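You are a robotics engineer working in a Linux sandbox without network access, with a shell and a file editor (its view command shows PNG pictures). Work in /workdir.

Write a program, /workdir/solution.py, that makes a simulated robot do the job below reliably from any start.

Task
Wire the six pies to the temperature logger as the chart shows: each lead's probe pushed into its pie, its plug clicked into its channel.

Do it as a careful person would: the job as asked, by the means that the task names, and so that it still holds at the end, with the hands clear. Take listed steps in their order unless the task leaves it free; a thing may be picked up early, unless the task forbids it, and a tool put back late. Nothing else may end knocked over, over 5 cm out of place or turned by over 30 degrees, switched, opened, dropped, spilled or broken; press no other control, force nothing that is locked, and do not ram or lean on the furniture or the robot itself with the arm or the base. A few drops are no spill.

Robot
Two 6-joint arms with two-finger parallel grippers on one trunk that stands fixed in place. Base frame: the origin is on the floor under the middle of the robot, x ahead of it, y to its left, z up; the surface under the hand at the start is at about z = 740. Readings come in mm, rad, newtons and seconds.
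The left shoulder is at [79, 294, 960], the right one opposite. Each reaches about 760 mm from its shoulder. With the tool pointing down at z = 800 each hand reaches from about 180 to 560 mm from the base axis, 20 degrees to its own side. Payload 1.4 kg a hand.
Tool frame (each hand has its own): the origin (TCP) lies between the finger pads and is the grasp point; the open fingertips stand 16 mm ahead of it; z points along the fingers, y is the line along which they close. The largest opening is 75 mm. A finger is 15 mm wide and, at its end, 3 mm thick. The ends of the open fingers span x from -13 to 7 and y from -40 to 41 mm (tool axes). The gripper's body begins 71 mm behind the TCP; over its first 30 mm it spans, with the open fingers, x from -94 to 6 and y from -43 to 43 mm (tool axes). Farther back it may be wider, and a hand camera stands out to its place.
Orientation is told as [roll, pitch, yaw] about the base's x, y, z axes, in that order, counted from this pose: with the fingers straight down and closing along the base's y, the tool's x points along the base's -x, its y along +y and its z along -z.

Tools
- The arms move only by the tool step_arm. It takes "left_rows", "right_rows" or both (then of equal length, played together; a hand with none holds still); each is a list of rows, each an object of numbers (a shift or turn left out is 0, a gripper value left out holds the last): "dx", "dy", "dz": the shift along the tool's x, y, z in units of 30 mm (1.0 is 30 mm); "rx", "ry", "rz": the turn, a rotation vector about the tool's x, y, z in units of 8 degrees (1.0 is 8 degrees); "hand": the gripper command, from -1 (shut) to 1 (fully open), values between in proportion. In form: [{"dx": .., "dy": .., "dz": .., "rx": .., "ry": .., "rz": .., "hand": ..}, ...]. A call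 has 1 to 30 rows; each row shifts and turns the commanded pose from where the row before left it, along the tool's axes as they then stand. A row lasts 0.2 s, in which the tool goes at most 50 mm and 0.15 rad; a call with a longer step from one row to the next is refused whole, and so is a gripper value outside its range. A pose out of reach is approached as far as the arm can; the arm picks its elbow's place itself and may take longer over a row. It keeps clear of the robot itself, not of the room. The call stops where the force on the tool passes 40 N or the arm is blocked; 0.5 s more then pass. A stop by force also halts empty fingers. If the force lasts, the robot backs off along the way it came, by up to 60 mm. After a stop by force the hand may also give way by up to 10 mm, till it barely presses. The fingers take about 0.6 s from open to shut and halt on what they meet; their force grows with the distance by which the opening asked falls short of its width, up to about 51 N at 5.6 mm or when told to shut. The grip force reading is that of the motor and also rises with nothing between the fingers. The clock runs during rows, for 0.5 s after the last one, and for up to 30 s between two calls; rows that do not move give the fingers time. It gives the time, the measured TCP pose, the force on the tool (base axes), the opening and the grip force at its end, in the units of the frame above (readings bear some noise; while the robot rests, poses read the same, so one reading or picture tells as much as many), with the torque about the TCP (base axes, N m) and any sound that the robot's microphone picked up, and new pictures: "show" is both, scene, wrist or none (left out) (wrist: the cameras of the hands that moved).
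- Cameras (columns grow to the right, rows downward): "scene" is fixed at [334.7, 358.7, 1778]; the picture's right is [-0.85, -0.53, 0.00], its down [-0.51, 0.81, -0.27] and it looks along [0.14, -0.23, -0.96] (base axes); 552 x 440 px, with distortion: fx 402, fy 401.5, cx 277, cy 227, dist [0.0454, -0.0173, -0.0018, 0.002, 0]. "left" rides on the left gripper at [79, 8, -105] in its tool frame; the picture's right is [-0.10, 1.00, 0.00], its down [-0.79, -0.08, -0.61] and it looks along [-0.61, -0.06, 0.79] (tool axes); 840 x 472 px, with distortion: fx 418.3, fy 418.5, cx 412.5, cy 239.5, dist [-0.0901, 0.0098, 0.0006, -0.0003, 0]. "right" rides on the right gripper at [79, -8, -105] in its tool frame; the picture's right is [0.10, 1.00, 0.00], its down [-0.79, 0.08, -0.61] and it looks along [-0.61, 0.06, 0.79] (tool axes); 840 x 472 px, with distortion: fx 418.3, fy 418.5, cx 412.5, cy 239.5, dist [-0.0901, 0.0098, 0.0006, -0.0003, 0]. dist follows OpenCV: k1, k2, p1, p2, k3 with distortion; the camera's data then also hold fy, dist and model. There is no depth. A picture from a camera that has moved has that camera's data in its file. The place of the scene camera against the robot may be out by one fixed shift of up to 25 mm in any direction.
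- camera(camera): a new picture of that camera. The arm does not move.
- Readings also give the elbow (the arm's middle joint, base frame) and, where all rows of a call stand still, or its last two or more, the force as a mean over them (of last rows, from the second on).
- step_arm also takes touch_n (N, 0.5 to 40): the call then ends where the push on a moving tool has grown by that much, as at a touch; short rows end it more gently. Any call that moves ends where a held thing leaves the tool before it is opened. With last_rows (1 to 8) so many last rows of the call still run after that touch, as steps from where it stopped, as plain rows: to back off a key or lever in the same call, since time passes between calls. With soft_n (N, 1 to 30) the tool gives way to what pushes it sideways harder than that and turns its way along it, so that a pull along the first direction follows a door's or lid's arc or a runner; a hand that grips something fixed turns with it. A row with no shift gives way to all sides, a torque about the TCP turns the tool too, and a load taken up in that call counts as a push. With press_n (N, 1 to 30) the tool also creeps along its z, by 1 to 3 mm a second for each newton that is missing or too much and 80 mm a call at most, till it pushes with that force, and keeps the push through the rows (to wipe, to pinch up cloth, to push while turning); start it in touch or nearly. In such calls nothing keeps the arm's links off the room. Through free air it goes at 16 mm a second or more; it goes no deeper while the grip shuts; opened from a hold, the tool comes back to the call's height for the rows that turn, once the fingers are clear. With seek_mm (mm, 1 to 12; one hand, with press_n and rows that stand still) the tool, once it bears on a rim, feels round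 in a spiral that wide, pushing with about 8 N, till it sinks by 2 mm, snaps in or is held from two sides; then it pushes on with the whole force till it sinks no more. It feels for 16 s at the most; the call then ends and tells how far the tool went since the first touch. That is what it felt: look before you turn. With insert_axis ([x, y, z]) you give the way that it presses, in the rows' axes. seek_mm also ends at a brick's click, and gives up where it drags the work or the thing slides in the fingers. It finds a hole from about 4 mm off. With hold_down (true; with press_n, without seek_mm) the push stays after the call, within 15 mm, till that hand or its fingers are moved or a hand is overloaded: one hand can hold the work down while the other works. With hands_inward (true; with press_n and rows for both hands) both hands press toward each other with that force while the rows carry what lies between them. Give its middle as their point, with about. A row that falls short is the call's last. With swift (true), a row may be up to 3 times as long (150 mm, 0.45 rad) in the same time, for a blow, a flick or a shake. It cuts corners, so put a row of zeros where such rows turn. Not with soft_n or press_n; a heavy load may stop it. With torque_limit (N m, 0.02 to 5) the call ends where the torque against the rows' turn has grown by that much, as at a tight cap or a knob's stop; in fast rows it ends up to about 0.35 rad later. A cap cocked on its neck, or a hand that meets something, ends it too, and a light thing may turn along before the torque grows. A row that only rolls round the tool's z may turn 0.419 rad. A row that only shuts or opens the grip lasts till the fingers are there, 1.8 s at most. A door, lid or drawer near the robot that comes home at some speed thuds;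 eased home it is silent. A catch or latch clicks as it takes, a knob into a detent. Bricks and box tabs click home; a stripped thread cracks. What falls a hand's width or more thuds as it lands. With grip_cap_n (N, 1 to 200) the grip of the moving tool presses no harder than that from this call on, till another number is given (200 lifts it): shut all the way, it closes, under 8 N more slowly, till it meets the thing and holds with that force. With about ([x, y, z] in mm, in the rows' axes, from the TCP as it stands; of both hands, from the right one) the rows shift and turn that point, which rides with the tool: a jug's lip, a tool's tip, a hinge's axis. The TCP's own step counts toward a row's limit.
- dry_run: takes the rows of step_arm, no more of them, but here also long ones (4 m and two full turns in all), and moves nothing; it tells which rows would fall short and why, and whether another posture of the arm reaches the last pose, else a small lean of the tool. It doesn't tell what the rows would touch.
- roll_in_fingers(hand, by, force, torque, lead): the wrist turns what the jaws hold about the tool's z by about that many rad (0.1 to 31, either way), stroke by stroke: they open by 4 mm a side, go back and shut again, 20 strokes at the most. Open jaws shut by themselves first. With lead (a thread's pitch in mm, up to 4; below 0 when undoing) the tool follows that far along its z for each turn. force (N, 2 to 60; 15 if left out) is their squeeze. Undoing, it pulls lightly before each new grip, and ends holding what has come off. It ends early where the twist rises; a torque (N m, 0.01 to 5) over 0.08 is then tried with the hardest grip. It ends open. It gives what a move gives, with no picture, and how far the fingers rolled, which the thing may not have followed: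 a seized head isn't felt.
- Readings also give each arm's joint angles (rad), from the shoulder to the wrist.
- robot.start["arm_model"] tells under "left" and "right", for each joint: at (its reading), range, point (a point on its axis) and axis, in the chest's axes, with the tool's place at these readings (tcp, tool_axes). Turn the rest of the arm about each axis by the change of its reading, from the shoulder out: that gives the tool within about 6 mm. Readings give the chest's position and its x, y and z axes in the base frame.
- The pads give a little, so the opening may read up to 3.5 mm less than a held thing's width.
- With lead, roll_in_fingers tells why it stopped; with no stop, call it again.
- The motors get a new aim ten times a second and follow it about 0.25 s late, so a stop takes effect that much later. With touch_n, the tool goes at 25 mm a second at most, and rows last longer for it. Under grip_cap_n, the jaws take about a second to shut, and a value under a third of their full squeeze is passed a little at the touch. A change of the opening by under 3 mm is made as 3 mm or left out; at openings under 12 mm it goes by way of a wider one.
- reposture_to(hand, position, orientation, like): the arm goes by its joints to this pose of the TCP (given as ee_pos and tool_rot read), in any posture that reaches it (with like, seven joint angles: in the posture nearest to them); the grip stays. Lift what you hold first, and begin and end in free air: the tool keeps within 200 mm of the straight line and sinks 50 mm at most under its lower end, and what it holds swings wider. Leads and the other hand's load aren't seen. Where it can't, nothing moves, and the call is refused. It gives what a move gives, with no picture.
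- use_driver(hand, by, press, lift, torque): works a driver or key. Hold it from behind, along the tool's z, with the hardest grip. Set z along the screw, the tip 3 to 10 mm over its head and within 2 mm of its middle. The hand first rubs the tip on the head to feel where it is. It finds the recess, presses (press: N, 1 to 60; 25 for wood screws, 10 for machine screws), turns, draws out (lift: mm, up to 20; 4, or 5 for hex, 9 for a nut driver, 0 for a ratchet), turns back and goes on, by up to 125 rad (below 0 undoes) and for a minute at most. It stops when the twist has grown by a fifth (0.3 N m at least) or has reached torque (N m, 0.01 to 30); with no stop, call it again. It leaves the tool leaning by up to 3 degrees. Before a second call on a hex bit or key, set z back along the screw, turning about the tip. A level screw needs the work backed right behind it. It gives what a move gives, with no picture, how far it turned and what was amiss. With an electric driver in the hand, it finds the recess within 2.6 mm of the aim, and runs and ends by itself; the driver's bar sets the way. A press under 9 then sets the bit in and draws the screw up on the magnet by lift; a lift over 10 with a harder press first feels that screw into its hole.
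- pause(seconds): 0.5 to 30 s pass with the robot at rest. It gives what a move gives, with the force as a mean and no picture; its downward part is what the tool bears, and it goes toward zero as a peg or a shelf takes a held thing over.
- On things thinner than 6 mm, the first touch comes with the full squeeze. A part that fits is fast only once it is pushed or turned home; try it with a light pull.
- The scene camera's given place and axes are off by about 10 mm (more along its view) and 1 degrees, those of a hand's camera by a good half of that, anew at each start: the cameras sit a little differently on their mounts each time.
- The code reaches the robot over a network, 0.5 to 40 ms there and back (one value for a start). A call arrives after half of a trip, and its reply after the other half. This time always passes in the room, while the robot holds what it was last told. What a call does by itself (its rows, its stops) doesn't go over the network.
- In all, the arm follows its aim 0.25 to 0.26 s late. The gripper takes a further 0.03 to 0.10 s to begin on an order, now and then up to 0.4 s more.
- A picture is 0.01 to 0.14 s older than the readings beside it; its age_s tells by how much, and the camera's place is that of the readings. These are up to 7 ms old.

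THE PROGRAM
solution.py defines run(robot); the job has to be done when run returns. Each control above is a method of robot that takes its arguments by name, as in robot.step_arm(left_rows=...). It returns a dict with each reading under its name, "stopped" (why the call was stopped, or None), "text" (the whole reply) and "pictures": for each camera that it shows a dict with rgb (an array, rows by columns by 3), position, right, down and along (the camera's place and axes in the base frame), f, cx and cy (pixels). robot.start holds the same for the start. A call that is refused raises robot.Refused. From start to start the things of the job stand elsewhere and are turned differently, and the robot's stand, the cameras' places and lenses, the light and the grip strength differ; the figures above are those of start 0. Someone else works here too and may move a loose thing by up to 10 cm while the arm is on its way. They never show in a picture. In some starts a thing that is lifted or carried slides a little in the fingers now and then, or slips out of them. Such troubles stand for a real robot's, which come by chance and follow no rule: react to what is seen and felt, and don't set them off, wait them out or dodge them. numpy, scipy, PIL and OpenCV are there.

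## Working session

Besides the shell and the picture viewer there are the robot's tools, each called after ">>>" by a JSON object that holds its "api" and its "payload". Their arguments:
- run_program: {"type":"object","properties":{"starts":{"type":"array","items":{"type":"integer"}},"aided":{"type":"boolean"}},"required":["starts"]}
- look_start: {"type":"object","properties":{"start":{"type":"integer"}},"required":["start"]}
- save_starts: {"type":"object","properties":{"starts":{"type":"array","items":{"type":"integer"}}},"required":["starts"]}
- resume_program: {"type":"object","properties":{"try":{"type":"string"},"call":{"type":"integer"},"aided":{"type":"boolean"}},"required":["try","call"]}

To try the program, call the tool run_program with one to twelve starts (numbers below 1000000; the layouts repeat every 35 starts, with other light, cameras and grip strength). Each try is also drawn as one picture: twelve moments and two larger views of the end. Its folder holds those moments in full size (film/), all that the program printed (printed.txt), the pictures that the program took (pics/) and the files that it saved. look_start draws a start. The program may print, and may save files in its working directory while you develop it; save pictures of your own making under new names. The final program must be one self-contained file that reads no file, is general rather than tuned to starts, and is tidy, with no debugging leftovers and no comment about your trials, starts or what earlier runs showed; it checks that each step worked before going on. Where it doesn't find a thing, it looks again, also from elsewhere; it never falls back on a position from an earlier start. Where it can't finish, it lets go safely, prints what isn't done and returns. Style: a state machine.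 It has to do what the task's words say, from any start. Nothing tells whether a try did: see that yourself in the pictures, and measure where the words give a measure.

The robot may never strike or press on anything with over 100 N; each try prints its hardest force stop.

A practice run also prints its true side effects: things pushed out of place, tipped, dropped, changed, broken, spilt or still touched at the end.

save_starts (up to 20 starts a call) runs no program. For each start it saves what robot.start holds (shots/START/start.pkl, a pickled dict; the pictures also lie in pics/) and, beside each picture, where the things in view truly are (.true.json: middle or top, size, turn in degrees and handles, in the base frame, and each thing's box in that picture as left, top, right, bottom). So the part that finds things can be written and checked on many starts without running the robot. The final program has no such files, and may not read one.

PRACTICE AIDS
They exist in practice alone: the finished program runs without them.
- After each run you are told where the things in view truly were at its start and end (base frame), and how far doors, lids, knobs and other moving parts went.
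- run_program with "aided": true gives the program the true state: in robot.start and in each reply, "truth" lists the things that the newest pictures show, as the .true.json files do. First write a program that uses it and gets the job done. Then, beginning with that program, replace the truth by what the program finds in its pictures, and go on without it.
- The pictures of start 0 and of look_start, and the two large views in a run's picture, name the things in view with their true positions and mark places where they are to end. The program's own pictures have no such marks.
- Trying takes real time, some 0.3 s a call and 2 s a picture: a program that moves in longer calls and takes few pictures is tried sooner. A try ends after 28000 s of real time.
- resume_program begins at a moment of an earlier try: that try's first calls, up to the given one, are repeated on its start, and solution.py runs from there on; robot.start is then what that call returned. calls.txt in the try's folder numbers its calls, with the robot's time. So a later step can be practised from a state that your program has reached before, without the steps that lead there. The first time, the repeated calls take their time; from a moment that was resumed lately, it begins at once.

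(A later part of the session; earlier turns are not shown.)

```bash
cd /workdir; cat dev/p1_geom.py dev/p2_arm.py
```

```text
import copy
import itertools

import cv2
import numpy as np
from scipy.optimize import least_squares
from scipy.spatial.transform import Rotation
import harness as H  # dev

# Lengths are in mm, in the base frame unless said otherwise.
TABLE_Z = 740.0
PIE_Z = 791.6                    # height of the pies' holes
SOCKET_Z = PIE_Z + 3.4           # height of the logger's top
PIE_PITCH, SOCKET_PITCH = 82.0, 36.0
PIE_GRID = PIE_PITCH * np.array([[x, y, 0] for x in (.5, -.5) for y in (1, 0, -1)])   # A..F
SOCKET_ROW = SOCKET_PITCH * np.array([[0, 2.5 - i, 0] for i in range(6)])             # 1..6
FINGERTIP = np.array([6.0, 1.5, 15.5])   # corner seen by the hand's camera, y beyond half the opening
FULL_OPENING = 75.0
UP = np.array([0.0, 0.0, 1.0])
FINGERS_DOWN = np.diag([-1.0, 1.0, -1.0])


# ---------------------------------------------------------------- geometry

def unit(v):
    v = np.asarray(v, float)
    return v / np.maximum(np.linalg.norm(v, axis=-1, keepdims=True), 1e-9)


def norm(v):
    return np.linalg.norm(v, axis=-1)


def rot(w):
    """Rotation matrices of rotation vectors."""
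    w = np.asarray(w, float)
    return Rotation.from_rotvec(w.reshape(-1, 3)).as_matrix().reshape(w.shape + (3,))


def rotvec(R):
    return Rotation.from_matrix(R.reshape(-1, 3, 3)).as_rotvec().reshape(R.shape[:-1])


def turn(R, v):
    return (R @ np.asarray(v, float)[..., None])[..., 0]


def inverse(R):
    return np.swapaxes(R, -1, -2)


def orthonormal(columns):
    u, _, v = np.linalg.svd(np.array(columns, float).T)
    return u @ v


def about_z(degrees):
    return rot(np.multiply.outer(np.radians(degrees), UP))


def about_y(degrees):
    return rot(np.multiply.outer(np.radians(degrees), [0, 1, 0]))


def leaning(yaw, tilt):
    """Tool axes with the fingers leaning from straight down toward the compass direction yaw."""
    return about_z(yaw) @ about_y(-np.asarray(tilt)) @ FINGERS_DOWN


def heading(v):
    return np.degrees(np.arctan2(v[..., 1], v[..., 0]))


def angle_between(a, b):
    return np.degrees(np.arccos(np.clip(np.sum(unit(a) * unit(b), -1), -1, 1)))


def placed(points, pose, z):
    """Points of a thing that stands at pose = (x, y, yaw) at height z."""
    return points @ about_z(pose[2]).T + [pose[0], pose[1], z]


def plane_grid(x0, x1, y0, y1, z, step):
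    x, y = np.meshgrid(np.arange(x0, x1, step), np.arange(y0, y1, step), indexing="ij")
    return np.stack([x, y, np.full(x.shape, float(z))], -1)


# ---------------------------------------------------------------- arm model

class Kinematics:
    """The nominal arm; every method works on stacks of postures."""

    def __init__(self, model, chest):
        self.used = [i for i, axis in enumerate(model["axis"]) if np.any(axis)]
        self.at = np.array(model["at"])[self.used]
        self.low, self.high = np.array(model["range"])[self.used].T
        self.points = np.array(model["point"])[self.used] + chest
        self.axes = unit(np.array(model["axis"])[self.used])
        self.tcp = np.array(model["tcp"]) + chest
        self.tool = orthonormal(model["tool_axes"])

    def forward(self, q):
        """TCP, tool axes, and a point on and the direction of each joint's axis."""
        q = np.asarray(q, float)
        turns = rot((q - self.at)[..., None] * self.axes)
        R = np.broadcast_to(np.eye(3), q.shape[:-1] + (3, 3))
        t = np.zeros(q.shape[:-1] + (3,))
        points, axes = [], []
        for k in range(6):
            points.append(R @ self.points[k] + t)
            axes.append(R @ self.axes[k])
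            R = R @ turns[..., k, :, :]
            t = points[-1] - R @ self.points[k]
        return R @ self.tcp + t, R @ self.tool, np.stack(points, -2), np.stack(axes, -2)

    def solve(self, p, R, start=None):
        """Joint angles for poses, and their distance (rad) from the limits: below 0 if out of reach."""
        shape = np.broadcast_shapes(np.shape(p)[:-1], np.shape(R)[:-2])
        q = np.broadcast_to(self.at if start is None else start, shape + (6,)).copy()
        weight = np.array([1, 1, 1, 200, 200, 200.0])
        for _ in range(30):
            now_p, now_R, points, axes = self.forward(q)
            error = np.concatenate([p - now_p, rotvec(R @ inverse(now_R))], -1) * weight
            if norm(error).max() < .03:
                break
            Jt = np.concatenate([np.cross(axes, now_p[..., None, :] - points), axes], -1) * weight
            step = np.linalg.solve(Jt @ inverse(Jt) + 30 * np.eye(6), Jt @ error[..., None])[..., 0]
            step /= np.maximum(1, np.abs(step).max(-1, keepdims=True) / .4)
            q = np.clip(q + step, self.low, self.high)
        room = np.minimum(q - self.low, self.high - q)
        room[..., 2] = np.minimum(room[..., 2], .5 * (q[..., 2] - .3))     # a stretched elbow is a limit too
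        return q, np.where(norm(error) < 1, room.min(-1), -.01 * norm(error))


class Posture:
    """What the error model needs to know of joint angles q, last moved in the given directions."""

    MIDDLE = np.array([.5, .5, 1.3, 1.1, 1.57, 0])

    def __init__(self, kin, q, direction):
        p, R, self.points, self.axes = kin.forward(q)
        P, A = self.points, self.axes
        masses = [(1.0, (P[..., 1, :] + P[..., 2, :]) / 2), (.9, (P[..., 2, :] + P[..., 3, :]) / 2),
                  (.4, P[..., 4, :]), (.4, P[..., 5, :]), (.7, p + R @ [-40, 0, -90])]
        torque = np.zeros(np.shape(q))
        for link, (mass, centre) in enumerate(masses):
            moment = np.cross(centre[..., None, :] - P, -9.81e-3 * mass * UP)
            torque += np.sum(moment * A, -1) * (np.arange(6) <= link + 1)
        d = q - self.MIDDLE
        self.terms = np.stack([np.ones_like(d), d, np.sin(2 * d), np.cos(2 * d), torque,
                               np.tanh(torque / .1), direction + 0 * d], -2)
        along = np.stack([np.broadcast_to([1.0, 0, 0], p.shape), A[..., 0, :], unit(P[..., 2, :] - P[..., 1, :]),
                          A[..., 4, :], A[..., 3, :], A[..., 4, :]], -2)
        self.across = np.stack([along, np.cross(A, along)], -3)


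class Errors:
    """How the true arm and its camera differ from their readings; a vector with a prior.

    It holds the camera's mount, a shift of the arm's base, each joint's angle error as a sum
    of the terms of Posture, and the skew of each joint's axis. Angles are in degrees."""

    MEAN = np.concatenate([np.zeros(9), np.zeros(24), [0, 0, .3, .3, 0, 0], [0, .05, 0, .1, .05, .05],
                           [-.11, -.04, 0, -.03, -.08, -.02], np.zeros(12)])
    SPREAD = np.concatenate([[7, 7, 9, .9, .9, .9, 1.5, 1.5, 1.5], [2] * 6, [.9] * 6, [.3] * 12,
                             [.01, .2, .3, .6, .5, .3], [.01, .1, .1, .2, .25, .4], [.04] * 6, [.4] * 12])

    def __init__(self, values):
        self.values = values

    def correct(self, posture, p, R):
        """True pose of something on the hand that is read at (p, R)."""
        x = self.values
        angle = np.sum(posture.terms * x[9:51].reshape(7, 6), -2)
        skew = np.sum(posture.across * x[51:].reshape(2, 6, 1), -3)
        turns = rot(np.radians(posture.axes * angle[..., None] + skew))
        for k in range(5, -1, -1):
            pivot = posture.points[..., k, :]
            p, R = pivot + turn(turns[..., k, :, :], p - pivot), turns[..., k, :, :] @ R
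        return p + x[6:9], R

    def mounted(self, p, R):
        """Pose of the camera that is said to be at (p, R), as it really sits on its mount."""
        return p + R @ self.values[:3], R @ rot(np.radians(self.values[3:6]))


# ---------------------------------------------------------------- pictures

class View:
    """A picture with its camera's lens and pose (pos, and R with the columns right, down, along)."""

    def __init__(self, picture):
        self.rgb = picture["rgb"]
        self.focal = np.array([picture["f"], picture.get("fy", picture["f"])])
        self.centre = np.array([picture["cx"], picture["cy"]])
        self.dist = np.array(picture.get("dist", np.zeros(5)), float)
        self.pos = np.array(picture["position"], float)
        self.R = orthonormal([picture["right"], picture["down"], picture["along"]])

    def pixels(self, local):
        z = np.maximum(local[..., 2], 1e-3)
        x, y = local[..., 0] / z, local[..., 1] / z
        r2 = np.minimum(x * x + y * y, 2.5)
        k1, k2, p1, p2, k3 = self.dist
        gain = 1 + r2 * (k1 + r2 * (k2 + r2 * k3))
        return np.stack([x * gain + 2 * p1 * x * y + p2 * (r2 + 2 * x * x),
                         y * gain + p1 * (r2 + 2 * y * y) + 2 * p2 * x * y], -1) * self.focal + self.centre

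    def project(self, points):
        return self.pixels((np.asarray(points, float) - self.pos) @ self.R)

    def inside(self, uv, border=1):
        size = np.array(self.rgb.shape[1::-1])
        return np.all((uv >= border) & (uv <= size - 1 - border), -1)

    def rays(self, uv):
        K = np.array([[self.focal[0], 0, self.centre[0]], [0, self.focal[1], self.centre[1]], [0, 0, 1]])
        xy = cv2.undistortPoints(np.array(uv, float).reshape(-1, 1, 2), K, self.dist).reshape(-1, 2)
        return unit(np.c_[xy, np.ones(len(xy))] @ self.R.T).reshape(np.shape(uv)[:-1] + (3,))

    def on_plane(self, uv, z):
        rays = self.rays(uv)
        return self.pos + rays * ((z - self.pos[2]) / rays[..., 2])[..., None]

    def sample(self, points, image=None):
        """The picture's values at a 2-D array of points, and which of them are in view."""
        uv = self.project(points).astype(np.float32)
        image = self.rgb if image is None else image
        return cv2.remap(image, uv[..., 0], uv[..., 1], cv2.INTER_LINEAR), self.inside(uv)


def silhouette(view, parts):
    """Where a picture shows convex parts, given by their corners."""
    mask = np.zeros(view.rgb.shape[:2], np.uint8)
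    for corners in parts:
        if np.min((corners - view.pos) @ view.R[:, 2]) > 5:
            cv2.fillConvexPoly(mask, cv2.convexHull(np.int32(np.round(view.project(corners)))), 1)
    return mask


def box_corners(low, high):
    return np.array(list(itertools.product(*zip(low, high))), float)


def ring_kernel(inner, outer):
    n = int(outer) + 1
    radius = np.hypot(*np.mgrid[-n:n + 1, -n:n + 1])
    return ((radius >= inner) & (radius <= outer)).astype(np.uint8)


def find_holes(view, kind, middle, half):
    """Pixels of the round holes of pies (grey on crust) or sockets (dark on white) in a patch."""
    step = .7
    z = PIE_Z if kind == "pie" else SOCKET_Z
    grid = plane_grid(middle[0] - half[0], middle[0] + half[0], middle[1] - half[1], middle[1] + half[1], z, step)
    image, seen = view.sample(grid)
    red, green, blue = cv2.split(cv2.GaussianBlur(image.astype(np.float32) + 3, (0, 0), .6 / step))
    warmth = (red - blue) / (red + blue)
    if kind == "pie":
        level, fits, kernel = red - blue, seen & (warmth > .2), ring_kernel(4.8 / step, 8 / step)
    else:
        level, fits, kernel = green, seen & (warmth < .22) & (green > 45), ring_kernel(5.3 / step, 6.3 / step)
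    around = cv2.erode(level * fits, kernel)
    score = (around - level) / np.maximum(cv2.dilate(level, kernel), 5) * (around > 8)
    n = int(4.5 / step)
    offsets = np.stack(np.mgrid[-n:n + 1, -n:n + 1], -1)
    holes = []
    for i, j in np.argwhere((score == cv2.dilate(score, np.ones((11, 11)))) & (score > .2)):
        if n <= i < score.shape[0] - n and n <= j < score.shape[1] - n:
            depth = (around[i, j] - level[i - n:i + n + 1, j - n:j + n + 1]) / (around[i, j] - level[i, j])
            weight = np.clip(depth - .25, 0, .5) * (norm(offsets) <= n)
            if 2 * step * np.sqrt(np.sum(weight > .25) / np.pi) > 2.9:
                holes.append(grid[i, j] + np.r_[step * np.tensordot(weight, offsets) / weight.sum(), 0])
    return view.project(np.reshape(holes, (-1, 3)))


def match_pattern(model, found, reach, warp, tolerance):
    """Pairs {model index: found index} under the best shift (up to reach) and turn or scale (up to warp)."""
    model, found = model[:, 0] + 1j * model[:, 1], found[:, 0] + 1j * found[:, 1]
    best, pairs = 0, {}
    for i, j in itertools.combinations(range(len(model)), 2):
        factor = (found[:, None] - found[None]) / (model[i] - model[j])
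        for a, b in np.argwhere(np.abs(factor - 1) < warp):
            moved = (model - model[i]) * factor[a, b] + found[a]
            shift = abs(moved.mean() - model.mean())
            gaps = np.abs(moved[:, None] - found[None])
            near = gaps.min(1) < tolerance
            score = near.sum() - gaps.min(1)[near].sum() / tolerance / 3 - .4 * shift / reach
            if shift < reach and score > best:
                best, pairs = score, {k: gaps[k].argmin() for k in np.flatnonzero(near)}
    return pairs


def find_fingertip(rgb, guess):
    """Pixel of the tip of a dark finger that points up the picture near guess, or None."""
    x0, y0 = int(guess[0]) - 50, int(guess[1]) - 55
    patch = cv2.GaussianBlur(rgb[y0:y0 + 135, x0:x0 + 100, 0].astype(np.float32), (0, 0), .7)
    patch = cv2.resize(patch, None, fx=4, fy=4, interpolation=cv2.INTER_CUBIC)
    dark, light = np.percentile(patch[-120:], 12), np.median(patch[:240])
    mask = cv2.morphologyEx((patch < .55 * dark + .45 * light).astype(np.uint8), cv2.MORPH_OPEN, np.ones((7, 7)))
    count, labels, stats, _ = cv2.connectedComponentsWithStats(mask)
    rooted = [i for i in range(1, count) if stats[i, 1] + stats[i, 3] == mask.shape[0]]
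    if not rooted or light < 1.8 * dark:
        return None
    mask = labels == max(rooted, key=lambda i: stats[i, 4])
    width = mask.sum(1) / 4
    top = np.argmax(width >= 3)
    if top < 8 or top + 100 >= len(width) or not (8 < width[top + 40] < 21 and 14 < width[top + 100] < 40):
        return None
    column = np.nonzero(mask[top + 8:top + 20])[1].mean()
    return np.array([x0, y0]) + (np.array([column, top]) + .5) / 4 - .5


# ---------------------------------------------------------------- the arms

STIFFNESS = np.array([80.0, 80, 80, 12, 10, 10])                 # of the joints, N m/rad
STICKING = np.radians([.22, .33, .18, .25, .2, .25])              # how far each joint trails its aim


class Trouble(Exception):
    """A step did not work."""


class Arm:
    """One arm. Poses (p, R) are true ones; read and commanded poses are in the motors' terms."""

    def __init__(self, rig, name):
        start = rig.robot.start
        self.rig, self.name = rig, name
        self.side = 1 if name == "left" else -1
        self.kin = Kinematics(start["arm_model"][name], np.array(start["chest position"]))
        self.base = self.kin.points[0]
        self.errors = Errors(Errors.MEAN.copy())
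        self.direction = np.zeros(6)
        self.turning_point = None
        self.sag = np.zeros(6)
        self.swing_bias = 12.0        # how much farther than reckoned the other hand swings what this one holds
        self.read(start)
        self.commanded = self.read_pose
        camera = View(start["pictures"][name])
        p, R = self.read_pose
        self.mount = (camera.pos - p) @ R, R.T @ camera.R
        self.wood = wood_colour(camera.rgb)
        self.fingertips = []          # (point in the tool frame, pixel)
        self.sightings = []           # views in which holes were measured

    def read(self, reply):
        name = self.name
        self.q = np.array(reply[name + "_joint angles"])[self.kin.used]
        R = Rotation.from_euler("xyz", reply[name + "_tool_rot"]).as_matrix() @ FINGERS_DOWN
        self.read_pose = np.array(reply[name + "_ee_pos"], float), R
        self.force = np.array(reply[name + "_force"], float)
        self.torque = np.array(reply[name + "_ft_torque"], float)
        self.width, self.squeeze = reply[name + "_width"], reply[name + "_gripper_force"]
        if self.turning_point is None:
            self.turning_point = self.q
        travel = self.q - self.turning_point
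        self.direction = np.clip(self.direction + np.where(np.abs(travel) > .004, travel / .006, 0), -1, 1)
        self.turning_point = np.where(np.abs(travel) > .004, self.q, self.turning_point)

    @property
    def pose(self):
        return self.errors.correct(Posture(self.kin, self.q, self.direction), *self.read_pose)

    @property
    def camera_mount(self):
        """The camera's true place and axes in the tool frame."""
        return self.errors.mounted(*self.mount)

    def reading_for(self, p, R):
        """Pose to command, joint angles and room to the limits for true poses."""
        aim_p, aim_R, q = np.asarray(p, float), R, self.q
        for _ in range(3):
            q, _ = self.kin.solve(aim_p, aim_R, q)
            direction = np.clip(self.direction + (q - self.q) / .006, -1, 1)
            true_p, true_R = self.errors.correct(Posture(self.kin, q, direction), aim_p, aim_R)
            aim_p, aim_R = aim_p + p - true_p, R @ inverse(true_R) @ aim_R
        return (aim_p, aim_R) + self.kin.solve(aim_p, aim_R, q)

    def path(self, waypoints, step=36.0):
        """Poses to command, a row apart, through true waypoints: straight, or by the joints where they must."""
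        poses, (p0, R0), q0 = [], self.commanded, self.q
        for p, R in waypoints:
            p1, R1, q1, room = self.reading_for(p, R)
            if room < 0:
                raise Trouble("a pose is out of the %s arm's reach" % self.name)
            swing = rotvec(R0.T @ R1)
            n = max(1, int(np.ceil(max(norm(p1 - p0) / step, norm(swing) / min(.13, step / 150)))))
            share = np.arange(1, n + 1)[:, None] / n
            ps, Rs = p0 + share * (p1 - p0), R0 @ rot(share * swing)
            if n > 2 and self.kin.solve(ps, Rs, q0 + share * (q1 - q0))[1].min() < .005:
                share = np.arange(1, 2 * n + 1)[:, None] / (2 * n)
                ps, Rs = self.kin.forward(q0 + share * (q1 - q0))[:2]
                ps[-1], Rs[-1] = p1, R1
            poses += zip(ps, Rs)
            p0, R0, q0 = p1, R1, q1
        return poses

    def in_short_steps(self, poses):
        """The poses to command, with more between them where a row would be too long."""
        steps = []
        for (p0, R0), (p1, R1) in zip([self.commanded] + poses, poses):
            swing = rotvec(R0.T @ R1)
            n = int(max(norm(p1 - p0) / 46, norm(swing) / .14)) + 1
            steps += [(p0 + k / n * (p1 - p0), R0 @ rot(k / n * swing)) for k in range(1, n + 1)]
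        return steps

    def rows(self, poses, opening=None):
        """Rows of step_arm that lead through poses to command."""
        rows = []
        for p, R in poses:
            p0, R0 = self.commanded
            values = np.r_[(p - p0) @ R0 / 30, np.degrees(rotvec(R0.T @ R)) / 8]
            rows.append(dict(zip(("dx", "dy", "dz", "rx", "ry", "rz"), map(float, values))))
            if opening is not None:
                rows[-1]["hand"] = 2 * opening / FULL_OPENING - 1
            self.commanded = p, R
        return rows

    def move(self, *waypoints, step=36.0, opening=None, **options):
        return self.rig.drive({self: self.path(waypoints, step)}, opening, **options)

    def joints_for(self, pose):
        return self.kin.solve(*pose, self.q)[0]

    def learn_sag(self, way, trust):
        """Note how far the joints hang from their aims, having last moved the given way (-1 to 1)."""
        trailing = self.joints_for(self.commanded) - self.joints_for(self.read_pose)
        H.record("trail", (self.name, self.q, trailing, way, trust, self.force))  # dev
        self.sag = self.sag + trust * (trailing - STICKING * way - self.sag)

    def nudge(self, p, R, free=True):
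        """A short move to a true pose that allows for the joints' sag and friction."""
        now_p, now_R = self.pose
        q = self.joints_for(self.read_pose)
        goal = self.joints_for((self.read_pose[0] + p - now_p, R @ now_R.T @ self.read_pose[1]))
        way = np.sign(goal - q) * (np.abs(goal - q) > .0005)
        shares = np.r_[np.linspace(0, 1, 2 + int(norm(p - now_p) / 8)), 1]
        aims = [q + share * (goal - q) + self.sag + (1 if share else .7) * STICKING * way for share in shares]
        reply = self.rig.drive({self: [self.kin.forward(aim)[:2] for aim in aims]}, contact=True)
        if free and not reply["stopped"]:
            self.learn_sag(way, .5 * np.abs(way))
        H.log("nudge", self.name, "asked", p - now_p, "left", p - self.pose[0], "F", self.force)  # dev
        return reply

    def settle(self, p, R, tolerance=.6, rounds=3):
        """Bring the tool close to a true pose nearby."""
        for _ in range(rounds):
            if norm(self.pose[0] - p) > tolerance:
                self.nudge(p, R)

    def pressing(self, p, R, force, point):
        """The pose to command so that the tool stays at the read pose (p, R) and pushes with a force at a point."""
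        q = self.joints_for((p, R))
        _, _, points, axes = self.kin.forward(q)
        torque = np.cross(axes, (point - points) / 1000) @ force
        return self.kin.forward(q + torque / STIFFNESS)[:2]

    def stay(self, rows=1, opening=None, **options):
        return self.rig.drive({self: [self.commanded] * rows}, opening, **options)

    def view(self, picture):
        view = View(picture)
        view.arm, view.q, view.direction = self, self.q, self.direction
        view.width, view.read_pose = self.width, (view.pos, view.R)
        view.wood, view.mount = self.wood, self.camera_mount
        self.locate(view)
        return view

    def locate(self, view):
        posture = Posture(self.kin, view.q, view.direction)
        view.pos, view.R = self.errors.correct(posture, *self.errors.mounted(*view.read_pose))

    def look(self):
        reply = self.rig.robot.camera(camera=self.name)
        view = self.view(reply["pictures"][self.name])
        H.seen(view)  # dev
        return view

    def measure_fingertips(self, view):
        p, R = self.camera_mount
        for sign in (-1, 1):
            point = (FINGERTIP + [0, view.width / 2, 0]) * [1, sign, 1]
            pixel = find_fingertip(view.rgb, view.pixels((point - p) @ R))
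            if pixel is not None:
                self.fingertips.append((point, pixel))


class Rig:
    """Both arms, and the tin and the logger by which they are calibrated."""

    def __init__(self, robot):
        self.robot = robot
        self.arms = self.left, self.right = Arm(self, "left"), Arm(self, "right")
        self.lens = View(robot.start["pictures"]["left"])
        self.tin = self.logger = None        # x, y, yaw

    def other(self, arm):
        return self.right if arm is self.left else self.left

    def drive(self, paths, opening=None, contact=False, **options):
        """Play paths of one or both arms; the reply of the last call, or of the one that was stopped."""
        before = {arm: arm.commanded for arm in paths}
        paths = {arm: arm.in_short_steps(path) for arm, path in paths.items()}
        count = max(map(len, paths.values()))
        for first in range(0, count, 30):
            rows = {arm.name + "_rows": arm.rows((path + path[-1:] * count)[first:min(first + 30, count)], opening)
                    for arm, path in paths.items()}
            reply = self.robot.step_arm(**rows, **options)
            for arm in self.arms:
                arm.read(reply)
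            if reply["stopped"]:
                break
        for arm, path in paths.items():
            (p, R), (aim_p, aim_R) = arm.read_pose, arm.commanded
            if reply["stopped"] or not contact and (norm(p - aim_p) > 14 or norm(rotvec(R.T @ aim_R)) > .07):
                H.log("RESYNC", arm.name, reply["stopped"], p - aim_p)  # dev
                arm.commanded, arm.sag = arm.read_pose, np.zeros(6)
            elif not contact:
                way = np.tanh((arm.joints_for(path[-1]) - arm.joints_for(([before[arm]] + path)[-2])) / STICKING)
                arm.learn_sag(way, float(np.abs(way).max() > .5))
        return reply

    @property
    def holes(self):
        """Pies A to F, then sockets 1 to 6."""
        return self.holes_at(self.tin, self.logger)

    @staticmethod
    def holes_at(tin, logger):
        return np.vstack([placed(PIE_GRID, tin, PIE_Z), placed(SOCKET_ROW, logger, SOCKET_Z)])

    def boxes(self):
        """Pose, lowest and highest corner of the tin, its pies, the logger and the chart behind it."""
        return [(self.tin, [-96, -128, TABLE_Z], [81, 128, 777]), (self.tin, [-74, -115, 777], [74, 115, 795]),
                (self.logger, [-30, -123, TABLE_Z], [60, 123, SOCKET_Z]), (self.logger, [85, -165, TABLE_Z], [150, 165, 950])]

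    def clearance(self, points):
        """Distance of points from the boxes; below 0 inside them."""
        distances = []
        for pose, low, high in self.boxes():
            local = (points - [pose[0], pose[1], 0]) @ about_z(pose[2])
            outside = np.maximum(low - local, local - high)
            distances.append(norm(np.maximum(outside, 0)) + np.minimum(outside.max(-1), 0))
        return np.min(distances, 0)

    def calibrate(self):
        """Fit both arms' errors and the places of tin and logger to everything that was measured."""
        size = len(Errors.MEAN)
        data = []
        for arm in self.arms:
            views = arm.sightings
            seen = [(i, k, uv) for i, view in enumerate(views) for k, uv in view.holes.items()]
            stack = lambda get: np.array([get(view) for view in views])
            posture = Posture(arm.kin, stack(lambda v: v.q), stack(lambda v: v.direction)) if views else None
            data.append((posture, stack(lambda v: v.read_pose[0]), stack(lambda v: v.read_pose[1]),
                         [np.array(c) for c in zip(*seen)], [np.array(c) for c in zip(*arm.fingertips)]))
        places = np.r_[self.tin, self.logger]

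        def misfit(x, which):
            posture, p, R, seen, tips = data[which]
            scaled = x[6 + which * size:][:size]
            errors, parts = Errors(Errors.MEAN + scaled * Errors.SPREAD), [np.zeros((0, 2))]
            if seen:
                p, R = errors.correct(posture, *errors.mounted(p, R))
                index, hole, uv = seen
                points = self.holes_at(x[:3], x[3:6])[hole]
                parts.append((self.lens.pixels(turn(inverse(R[index]), points - p[index])) - uv) / .7)
            if tips:
                p, R = errors.mounted(*self.arms[which].mount)
                parts.append((self.lens.pixels((tips[0] - p) @ R) - tips[1]) / .5)
            r = np.vstack(parts).ravel()
            return np.r_[r / (1 + r * r / 16) ** .25, scaled]

        x = np.concatenate([places] + [(arm.errors.values - Errors.MEAN) / Errors.SPREAD for arm in self.arms])
        for _ in range(6):
            normal, gradient = np.diag(np.r_[np.full(6, 1e-3), np.zeros(2 * size)]), np.zeros(len(x))
            for which in (0, 1):
                free = np.r_[:6, 6 + which * size:6 + (which + 1) * size]
                r = misfit(x, which)
                J = np.array([misfit(x + 1e-3 * (np.arange(len(x)) == k), which) - r for k in free]) / 1e-3
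                normal[np.ix_(free, free)] += J @ J.T
                gradient[free] += J @ r
            step = np.linalg.solve(normal, gradient)
            x = x - step
            if np.abs(step).max() < .05:
                break
        self.tin, self.logger = x[:3], x[3:6]
        for which, arm in enumerate(self.arms):
            arm.errors = Errors(Errors.MEAN + x[6 + which * size:][:size] * Errors.SPREAD)
            for view in arm.sightings:
                arm.locate(view)

    def fit_view(self, view, points, pixels, spread=(30, 6)):
        """Correct a view's pose by known points; the largest misfit in pixels."""
        p, R = view.pos, view.R

        def misfit(x):
            view.pos, view.R = p + x[:3], rot(np.radians(x[3:])) @ R
            return np.r_[(view.project(points) - pixels).ravel() / .3, x / np.repeat(spread, 3)]

        misfit(least_squares(misfit, np.zeros(6)).x)
        return norm(view.project(points) - pixels).max()

    def identify_holes(self, view, reach=12.0, warp=.06):
        """Set view.holes = {index in self.holes: pixel} for the holes that the view shows."""
        holes = self.holes
        pixels = [find_holes(view, "pie", self.tin, (85 + reach, 115 + reach)),
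                  find_holes(view, "socket", self.logger, (45 + reach, 110 + reach))]
        view.holes = {}
        for first, found, z in ((0, pixels[0], PIE_Z), (6, pixels[1], SOCKET_Z)):
            if len(found) >= 2:
                pairs = match_pattern(holes[first:first + 6], view.on_plane(found, z), reach, warp, 3 + 30 * warp)
                if len(pairs) >= 3:
                    view.holes.update({first + k: found[j] for k, j in pairs.items()})
                    self.fit_view(view, holes[list(view.holes)], np.array(list(view.holes.values())))
                    reach = min(reach, 14)
        return view.holes
```

```bash
cd /workdir; cat dev/p3_ends.py dev/p4_survey.py
```

```text
# ---------------------------------------------------------------- the leads' ends in pictures

# Logarithms of red/green and blue/green, less those of the table's wood.
TINTS = {"wood": (0, 0), "crust": (.3, -.35), "grey": (-.17, .36), "red": (.85, .3), "green": (-.9, -.13),
         "blue": (-.6, 1.0), "purple": (.4, 1.35)}
BODY_RADIUS = 5.75
BODY_LENGTH = {"plug": 27.0, "probe": 34.0}
GRIP_TO_FRONT = {kind: length - 6 for kind, length in BODY_LENGTH.items()}
PIN_LENGTH = {"plug": 15.0, "probe": 32.0}
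PIN_RADIUS = {"plug": 1.8, "probe": 1.5}
AXIS_Z = TABLE_Z + BODY_RADIUS           # height of the axis of an end that lies on the table


def wood_colour(rgb):
    pixels = rgb[::4, ::4].reshape(-1, 3) + 1.0
    red, blue = np.log(pixels[:, [0, 2]] / pixels[:, [1]]).T
    wood = (red > .05) & (red < .5) & (blue < -.3) & (blue > -.8) & (pixels[:, 1] > 45)
    return np.median(pixels[wood], 0) if wood.sum() > 500 else None


def against_wood(image, wood):
    """Logarithms of a picture's colours less those of the wood nearby, so that shade drops out."""
    ratio = np.log((image + 3) / np.float32(wood + 3))
    small = ratio[::4, ::4]
    weight = np.float32((norm(small[..., [0, 2]] - small[..., [1]]) < .17) & (small[..., 1] > -1.5))[..., None]
    sums = cv2.GaussianBlur(np.dstack([small * weight, weight]), (0, 0), 3.5)
    return ratio - cv2.resize(sums[..., :3] / (sums[..., 3:] + .01), image.shape[1::-1])


def ramp(x):
    return np.clip(x + .5, 0, 1)


def hand_parts(width):
    """Corners of the convex parts of a gripper in its tool frame: both fingers and the body."""
    finger = np.array([[6, 0, 16], [6, 3.5, 16], [-4, 0, 16], [-4, 3.5, 16], [6, 0, -75], [6, 31, -55],
                       [6, 31, -75], [-80, 0, -58], [-70, 34, -50], [-60, 34, -75]]) + [0, width / 2, 0]
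    return [finger, finger * [1, -1, 1], box_corners((-94, -60, -100), (0, 60, -57))]


def in_tool_frame(view):
    """The view with its camera's pose given in the frame of the hand that carries it."""
    view = copy.copy(view)
    view.pos, view.R = view.mount
    return view


def hand_mask(view):
    return silhouette(in_tool_frame(view), hand_parts(view.width))


class End:
    """A probe or plug: the middle of its body's front face, and the direction in which its pin points."""

    def __init__(self, kind, front, axis):
        self.kind, self.front, self.axis = kind, front, axis

    def along(self, distance):
        return self.front + np.multiply.outer(distance, self.axis)

    @property
    def tip(self):
        return self.along(PIN_LENGTH[self.kind])

    @property
    def middle(self):
        return self.along(-BODY_LENGTH[self.kind] / 2)

    @property
    def grip(self):
        return self.along(-GRIP_TO_FRONT[self.kind])

    def carried(self, p, R):
        """This end, given in the frame (p, R), in the base frame."""
        return End(self.kind, p + turn(R, self.front), turn(R, self.axis))

    def strip(self, view, along, across):
        """Points beside the axis, as a camera sees it."""
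        points = self.along(along)
        return points + np.asarray(across)[..., None] * unit(np.cross(points - view.pos, self.axis))


def outline_of(kind):
    """Rows of: along, across, radius by which it bulges along, outward along and across, weight."""
    length, pin, r = BODY_LENGTH[kind], PIN_LENGTH[kind], BODY_RADIUS
    half = [(s, r, 0, 0, 1, 1) for s in np.linspace(2.5 - length, -2, 9)]
    half += [(0, t, np.sqrt((r - .3) ** 2 - t * t), 1, .2, 1.5) for t in (2.8, 3.5, 4.2)]
    half += [(-length, t, -np.sqrt((r - .3) ** 2 - t * t), -1, .2, 2.5) for t in (4.3, 4.8)]
    half += [(-length - s, 3.7 - .105 * s, 0, 0, 1, 1) for s in (4.5, 6.5, 8.5)]
    half += [(s, PIN_RADIUS[kind], 0, 0, 1, .7) for s in np.linspace(5, pin - 5, 5)] + [(pin - .3, .3, 0, 1, 0, .5)]
    return np.vstack([half, np.array(half) * [1, -1, 1, 1, -1, 1]])


OUTLINES = {kind: outline_of(kind) for kind in BODY_LENGTH}


class Sight:
    """A view in which ends of one colour are sought, leaving out what lies behind the given convex parts.

    An end is sought among those that place(x) gives for stacks of parameters x, scaled to about a mm.
    Of its outline, only what lies less than `back` behind the front face is used."""

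    def __init__(self, view, colour, hidden=(), back=50.0):
        self.view, self.back = view, back
        self.image = cv2.GaussianBlur(view.rgb.astype(np.float32), (0, 0), .7)
        ratio = against_wood(self.image, view.wood)
        tint = ratio[..., [0, 2]] - ratio[..., [1]]
        distance = {name: norm(tint - np.float32(centre)) for name, centre in TINTS.items()}

        def share(*names):
            nearest = lambda inside: np.min([d for name, d in distance.items() if (name in names) == inside], 0)
            return ramp((nearest(False) - nearest(True)) / .3)

        self.grey, brightness = share("grey"), ratio.mean(-1)
        if colour == "white":
            self.own = self.grey * ramp((brightness - .1) / .2)
        elif colour == "black":
            sheen = 2.6 * np.clip(tint[..., 1] - tint[..., 0], 0, .52) ** 2
            self.own = share("grey", "wood") * ramp((sheen - .72 - brightness) / .2)
        else:
            self.own = share(colour)
        self.ratio = ratio  # dev
        self.shown = 1 - np.float32(hand_mask(view) | silhouette(view, hidden))
        self.layers = np.dstack([self.image, self.own])

    def table(self, kind):
        return OUTLINES[kind][OUTLINES[kind][:, 0] > -self.back]

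    def outline(self, end):
        """Points of the outline of a stack of ends, their outward directions, and their weights where in view."""
        along, across, bulge, out_along, out_across, weight = self.table(end.kind).T[..., None]
        axis = end.axis[:, None]
        points = end.front[:, None] + along * axis
        sideways = np.cross(unit(points - self.view.pos), axis)
        sine = np.clip(norm(sideways), .35, 1)[..., None]
        points = points + (bulge * np.sqrt(1 - sine ** 2) * axis + across * sideways) / sine
        shown, seen = self.view.sample(points, self.shown)
        return points, (out_along * axis + out_across * sideways) / sine, weight[:, 0] * shown * seen

    def quality(self, end):
        """How well the picture shows the outlines of a stack of ends, from 0 to 1, and the share of them in view."""
        points, outward, weight = self.outline(end)
        table = self.table(end.kind)
        inner, outer = (self.view.sample(points + sign * outward, self.layers)[0] for sign in (-1, 1))
        edge = np.tanh(3 * norm(inner[..., :3] - outer[..., :3]) / (norm(inner[..., :3] + outer[..., :3]) / 2 + 40))
        painted = .5 * edge * (.3 + .7 * inner[..., 3]) + .5 * (inner[..., 3] - outer[..., 3])
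        value = np.where(table[:, 0] <= 0, painted, edge)
        seen = weight.sum(1) / table[:, 5].sum()
        return np.sum(value * weight, 1) / table[:, 5].sum() / (.7 * seen + .3), seen

    def search(self, place, spans):
        """The best parameters on a grid of unit steps, and their quality."""
        trials = np.array(list(itertools.product(*[np.arange(-n, n + 1.0) for n in spans])))
        scores = self.quality(place(trials))[0] - .03 * np.sum((trials / np.maximum(spans, 1)) ** 2, 1)
        return trials[scores.argmax()], scores.max()

    def refine(self, place, x, spread):
        """The end near place(x) whose outline lies on the picture's edges; spread is how far from 0 x may be."""
        for reach in (1.4, 1.0, .8):
            points, outward, weight = (part[0] for part in self.outline(place(x[None])))
            steps = np.linspace(-reach, reach, 15)
            profile = self.view.sample(points[:, None] + steps[:, None] * outward[:, None], self.image)[0]
            slope = norm(np.gradient(profile, steps, axis=1)) ** 4 + 1e-3
            edges = self.view.project(points + (slope @ steps / slope.sum(1))[:, None] * outward)
            normals = self.view.project(points + outward) - self.view.project(points)
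            normals *= (np.sqrt(weight) * np.minimum(slope.max(1) ** .25 / 30, 1) / .15 / norm(normals) ** 2)[:, None]
            for _ in range(3):
                trials = x + .01 * np.eye(len(x) + 1, len(x), -1)
                r = np.sum((self.view.project(self.outline(place(trials))[0]) - edges) * normals, -1)
                J, trust = (r[1:] - r[0]) / .01, 1 / (1 + r[0] ** 2 / 4)
                prior = 1 / np.square(spread)
                x = x - np.linalg.solve(J * trust @ J.T + np.diag(prior), J * trust @ r[0] + prior * x)
        stack = place(x[None])
        end = End(stack.kind, stack.front[0], stack.axis[0])
        end.quality, end.seen = (value[0] for value in self.quality(stack))
        return end

    def band(self, end, layer, first, last, across):
        """A layer's values in rows across the axis, from first to last along it; rows out of view are left out."""
        points = end.strip(self.view, np.arange(first, last)[:, None], [across])
        shown, seen = self.view.sample(points, self.shown)
        seen = (seen & (shown > .5)).all(1)
        return self.view.sample(points, layer)[0][seen if seen.mean() > .5 else seen & False]

    def steel(self, end, first, last):
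        """How much greyer than its sides a stretch of the axis ahead of the body is; NaN if it is hidden."""
        grey = self.band(end, self.grey, first, last, [-4.5, -.7, 0, .7, 4.5])
        return np.mean(grey[:, 1:4].mean(1) - grey[:, [0, 4]].min(1)) if len(grey) else np.nan

    def pointing(self, end):
        """Above 0 if what is ahead of the body differs more from it in colour than what is behind it."""
        length = BODY_LENGTH[end.kind]
        bands = [self.band(end, self.image, first, first + 7, [-1, 0, 1]) for first in (5, -length / 2 - 3, -length - 11)]
        if min(map(len, bands)) == 0:
            return np.nan
        ahead, body, behind = (np.log(np.median(band.max(1), 0) + 15) for band in bands)
        return np.tanh(norm(ahead - body) - norm(behind - body))


def level_end(kind, middle, yaw):
    """Placing of an end that lies level: along, across, and turned in steps of 4 degrees."""
    def place(x):
        axis = about_z(yaw + 4 * x[:, 2])[..., 0]
        return End(kind, middle + x[:, :2] @ about_z(yaw).T[:2] + axis * BODY_LENGTH[kind] / 2, axis)
    return place


def likely_bodies(sight, middle, half, z):
    """Middles and directions of the blobs in a patch that have the size of an end's body."""
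    grid = plane_grid(middle[0] - half[0], middle[0] + half[0], middle[1] - half[1], middle[1] + half[1], z, 1.5)
    own, seen = sight.view.sample(grid, sight.own * sight.shown)
    offsets = 1.5 * np.stack(np.mgrid[-13:14, -13:14], -1)
    yaws, responses = np.arange(0, 180, 12), []
    for yaw in yaws:
        along, across = np.moveaxis(offsets @ about_z(yaw)[:2, :2], -1, 0)
        strips = [(np.abs(along) < 17) & (np.abs(across - at) < width) for at, width in ((0, 5), (-10, 2), (10, 2))]
        inner, *sides = (cv2.filter2D(own * seen, -1, strip / strip.sum()) for strip in strips)
        responses.append(inner - .8 * np.max(sides, 0))
    best = np.max(responses, 0)
    for _ in range(6):
        peak = np.unravel_index(best.argmax(), best.shape)
        if best[peak] < .4:
            return
        yaw = yaws[np.argmax([response[peak] for response in responses])]
        yield grid[peak], yaw
        best[np.all(np.abs((grid - grid[peak]) @ about_z(yaw)) < [34, 9, 1], -1)] = 0


def end_at(sight, middle, yaw):
    """The end that best explains a blob, with its score and whether its kind and direction are sure; or None."""
    fits = []
    for kind, flip in itertools.product(BODY_LENGTH, (0, 180)):
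        place = level_end(kind, middle, yaw + flip)
        end = sight.refine(place, sight.search(place, (9, 3, 3))[0], np.full(3, 9.0))
        signs = np.array([sight.steel(end, 5, 12), sight.pointing(end), sight.steel(end, 20, 29) - .3])
        end.score = end.quality + np.nan_to_num(signs) @ [.1, .25, .2 if kind == "probe" else -.2]
        end.in_view = np.isfinite(signs).all()
        fits.append(end)
    end, second = sorted(fits, key=lambda end: -end.score)[:2]
    across = sight.band(end, sight.own, 3 - BODY_LENGTH[end.kind], -2, [-10, -4, -2, 0, 2, 4, 10])
    across = across.mean(0) if len(across) else np.zeros(7)
    end.filled = np.sort(across[1:6])[2] - .6 * across[[0, 6]].max()
    end.lead = end.score - second.score
    end.sure = end.in_view and second.in_view and end.seen > .7 and end.lead > .08 and end.quality > .45
    return end if end.score > .5 and end.quality > .33 and end.filled > .5 else None


def lying_ends(sight, middle, half, z=AXIS_Z):
    """The ends that lie level in a patch, the clearest first."""
    ends = filter(None, (end_at(sight, *blob) for blob in likely_bodies(sight, middle, half, z)))
    ends = sorted(ends, key=lambda end: -end.score)
    return [end for k, end in enumerate(ends) if all(norm(end.middle - other.middle) > 11 for other in ends[:k])]


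def near_held(held):
    """Placing near a held end, in the tool frame: along it, across it, toward a finger, swung and skewed."""
    sideways = np.array([0.0, 1, 0])
    across = unit(np.cross(sideways, held.axis))

    def place(x):
        axis = unit(about_y(2 * x[:, 3]) @ held.axis + .04 * x[:, 4:] * sideways)
        return End(held.kind, held.grip + x[:, :3] @ [held.axis, across, sideways] + GRIP_TO_FRONT[held.kind] * axis, axis)
    return place


# ---------------------------------------------------------------- survey

def home_pose(arm):
    return np.array([270.0, arm.side * 350, 950]), leaning(0, 0)


def go_home(rig, *arms, **options):
    rig.drive({arm: arm.path([home_pose(arm)]) for arm in arms or rig.arms}, **options)


def nearest_in_reach(arm, p, R, toward):
    """The first pose with some room to the joints' limits on the way from (p, R) to another pose."""
    share = np.linspace(0, 1, 11)[:, None]
    ps, Rs = p + share * (toward[0] - p), R @ rot(share * rotvec(R.T @ toward[1]))
    good = arm.reading_for(ps, Rs)[3] > .04
    k = np.argmax(good) if good.any() else -1
    return ps[k], Rs[k]


def viewpoint(arm, target, distance, yaw, tilt, ahead=0.0):
    """A pose near the one whose camera sees target from this far, some degrees above its fingertips."""
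    R = leaning(yaw, tilt)
    camera = arm.mount[0]
    sight = about_y(ahead) @ unit(FINGERTIP * [1, 0, 1] - camera)
    p = target - R @ (camera + distance * sight)
    radial = heading(target - arm.base)
    easy = arm.base * [1, 1, 0] + about_z(radial) @ [340, 0, min(p[2], 930)]
    return nearest_in_reach(arm, p, R, (easy, leaning(radial, max(tilt, 15))))


def measure_hands(rig):
    """Find where each camera sits by its fingertips, seen against the table at several openings."""
    for shift, opening in ((0, 75), (25, 45), (50, 75), (-25, 45), (75, 60), (-50, 75), (100, 45)):
        arms = [arm for arm in rig.arms if len(arm.fingertips) < 6]
        if not arms:
            return
        poses = {arm: (home_pose(arm)[0] + [abs(shift) + 30, arm.side * shift, -30], leaning(0, 0)) for arm in arms}
        rig.drive({arm: arm.path([pose]) for arm, pose in poses.items()}, opening)
        for arm in arms:
            arm.measure_fingertips(arm.look())
    if min(len(arm.fingertips) for arm in rig.arms) < 3:
        raise Trouble("the fingertips are not seen")


def holes_from_here(arm, kind, middle, half, adjust=lambda view: None):
    """Places of the holes seen with the fingers open and shut, which hide different parts of the picture."""
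    z = PIE_Z if kind == "pie" else SOCKET_Z
    found = []
    for opening in (0, FULL_OPENING) if arm.width < 30 else (FULL_OPENING, 0):
        if abs(arm.width - opening) > 5:
            arm.stay(opening=opening)
        view = arm.look()
        adjust(view)
        pixels = find_holes(view, kind, middle, half)
        for point in view.on_plane(pixels, z) if len(pixels) else []:
            if all(norm(point - other) > 4 for other in found):
                found.append(point)
        yield np.reshape(found, (-1, 3))


def pattern_pose(model, found, middle, reach, tolerance):
    """(x, y, yaw) of a pattern of six holes if all of them are among those found."""
    pairs = match_pattern(model + np.r_[middle[:2], 0], found, reach, .45, tolerance)
    if len(pairs) < 6:
        return None
    points = found[[pairs[k] for k in range(6)]]
    centre = points.mean(0)
    factor = np.vdot(model @ [1, 1j, 0], (points - centre) @ [1, 1j, 0]) / np.sum(model ** 2)
    return np.r_[centre[:2], np.degrees(np.angle(factor))] if abs(abs(factor) - 1) < .17 else None


def find_tin(rig):
    for x, y in ((340, 30), (270, 30), (410, 30), (340, 120), (340, -60), (420, 120), (260, -60)):
        arm = rig.left if y > 0 else rig.right
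        if abs(rig.other(arm).pose[0][1]) < 280:
            go_home(rig, rig.other(arm))
        arm.move(viewpoint(arm, np.array([x, y, PIE_Z]), 320, 0, 0, ahead=3))
        for found in holes_from_here(arm, "pie", (350, 30), (220, 300)):
            rig.tin = pattern_pose(PIE_GRID, found, (350, 30), 300, 10)
            if rig.tin is not None:
                return arm
    raise Trouble("the tin is not found")


def find_logger(rig, arm):
    rig.logger = rig.tin + [150, 0, 0]
    guess = np.r_[rig.logger[:2], PIE_Z]

    def adjust(view):
        pixels = find_holes(view, "pie", rig.tin, (130, 160))
        if len(pixels) >= 4:
            pairs = match_pattern(rig.holes[:6], view.on_plane(pixels, PIE_Z), 38, .15, 7)
            if len(pairs) >= 4:
                rig.fit_view(view, rig.holes[list(pairs)], pixels[list(pairs.values())])

    for dy, yaw, distance, ahead in ((0, -10, 290, -5), (30, -25, 270, 0), (-30, 0, 260, 4), (0, -35, 240, 6)):
        arm.move(viewpoint(arm, guess + [0, dy, 0], distance, arm.side * yaw, 0, ahead))
        for found in holes_from_here(arm, "socket", guess, (100, 200), adjust):
            pose = pattern_pose(SOCKET_ROW, found, guess, 130, 3.5)
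            if pose is not None:
                rig.logger = pose
                return
    raise Trouble("the logger is not found")


def calibrate_arm(rig, arm):
    """Look at tin and logger from postures like those of the work."""
    tin, logger = np.r_[rig.tin[:2], PIE_Z], np.r_[rig.logger[:2], SOCKET_Z]
    between = (2 * tin + logger) / 3
    radial = heading(between - arm.base)
    s = arm.side
    looks = [(between, 300, -s * 10, 0, 3), (between, 270, radial, 10, 5), (tin, 270, -s * 5, -12, 6),
             (tin, 260, radial - s * 40, 5, 8), (between + [0, s * 130, 0], 290, s * 10, 0, 0),
             (between, 270, -s * 85, 15, 8), (between, 280, radial - s * 25, 45, 16), (tin, 230, radial, 35, 10),
             (logger, 220, radial + s * 10, 35, 5), (between, 290, s * 15, 30, 12)]
    for number, look in enumerate(looks):
        arm.move(viewpoint(arm, *look), opening=0)
        view = arm.look()
        if len(rig.identify_holes(view, *((60, .18) if len(arm.sightings) < 2 else (25, .1)))) >= 4:
            arm.sightings.append(view)
            rig.calibrate()
    if len(arm.sightings) < 5:
        raise Trouble("the %s camera does not see enough of the holes" % arm.name)


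def survey(rig):
    go_home(rig)
    measure_hands(rig)
    first = find_tin(rig)
    find_logger(rig, first)
    for arm in (first, rig.other(first)):
        calibrate_arm(rig, arm)
        go_home(rig, arm)
```

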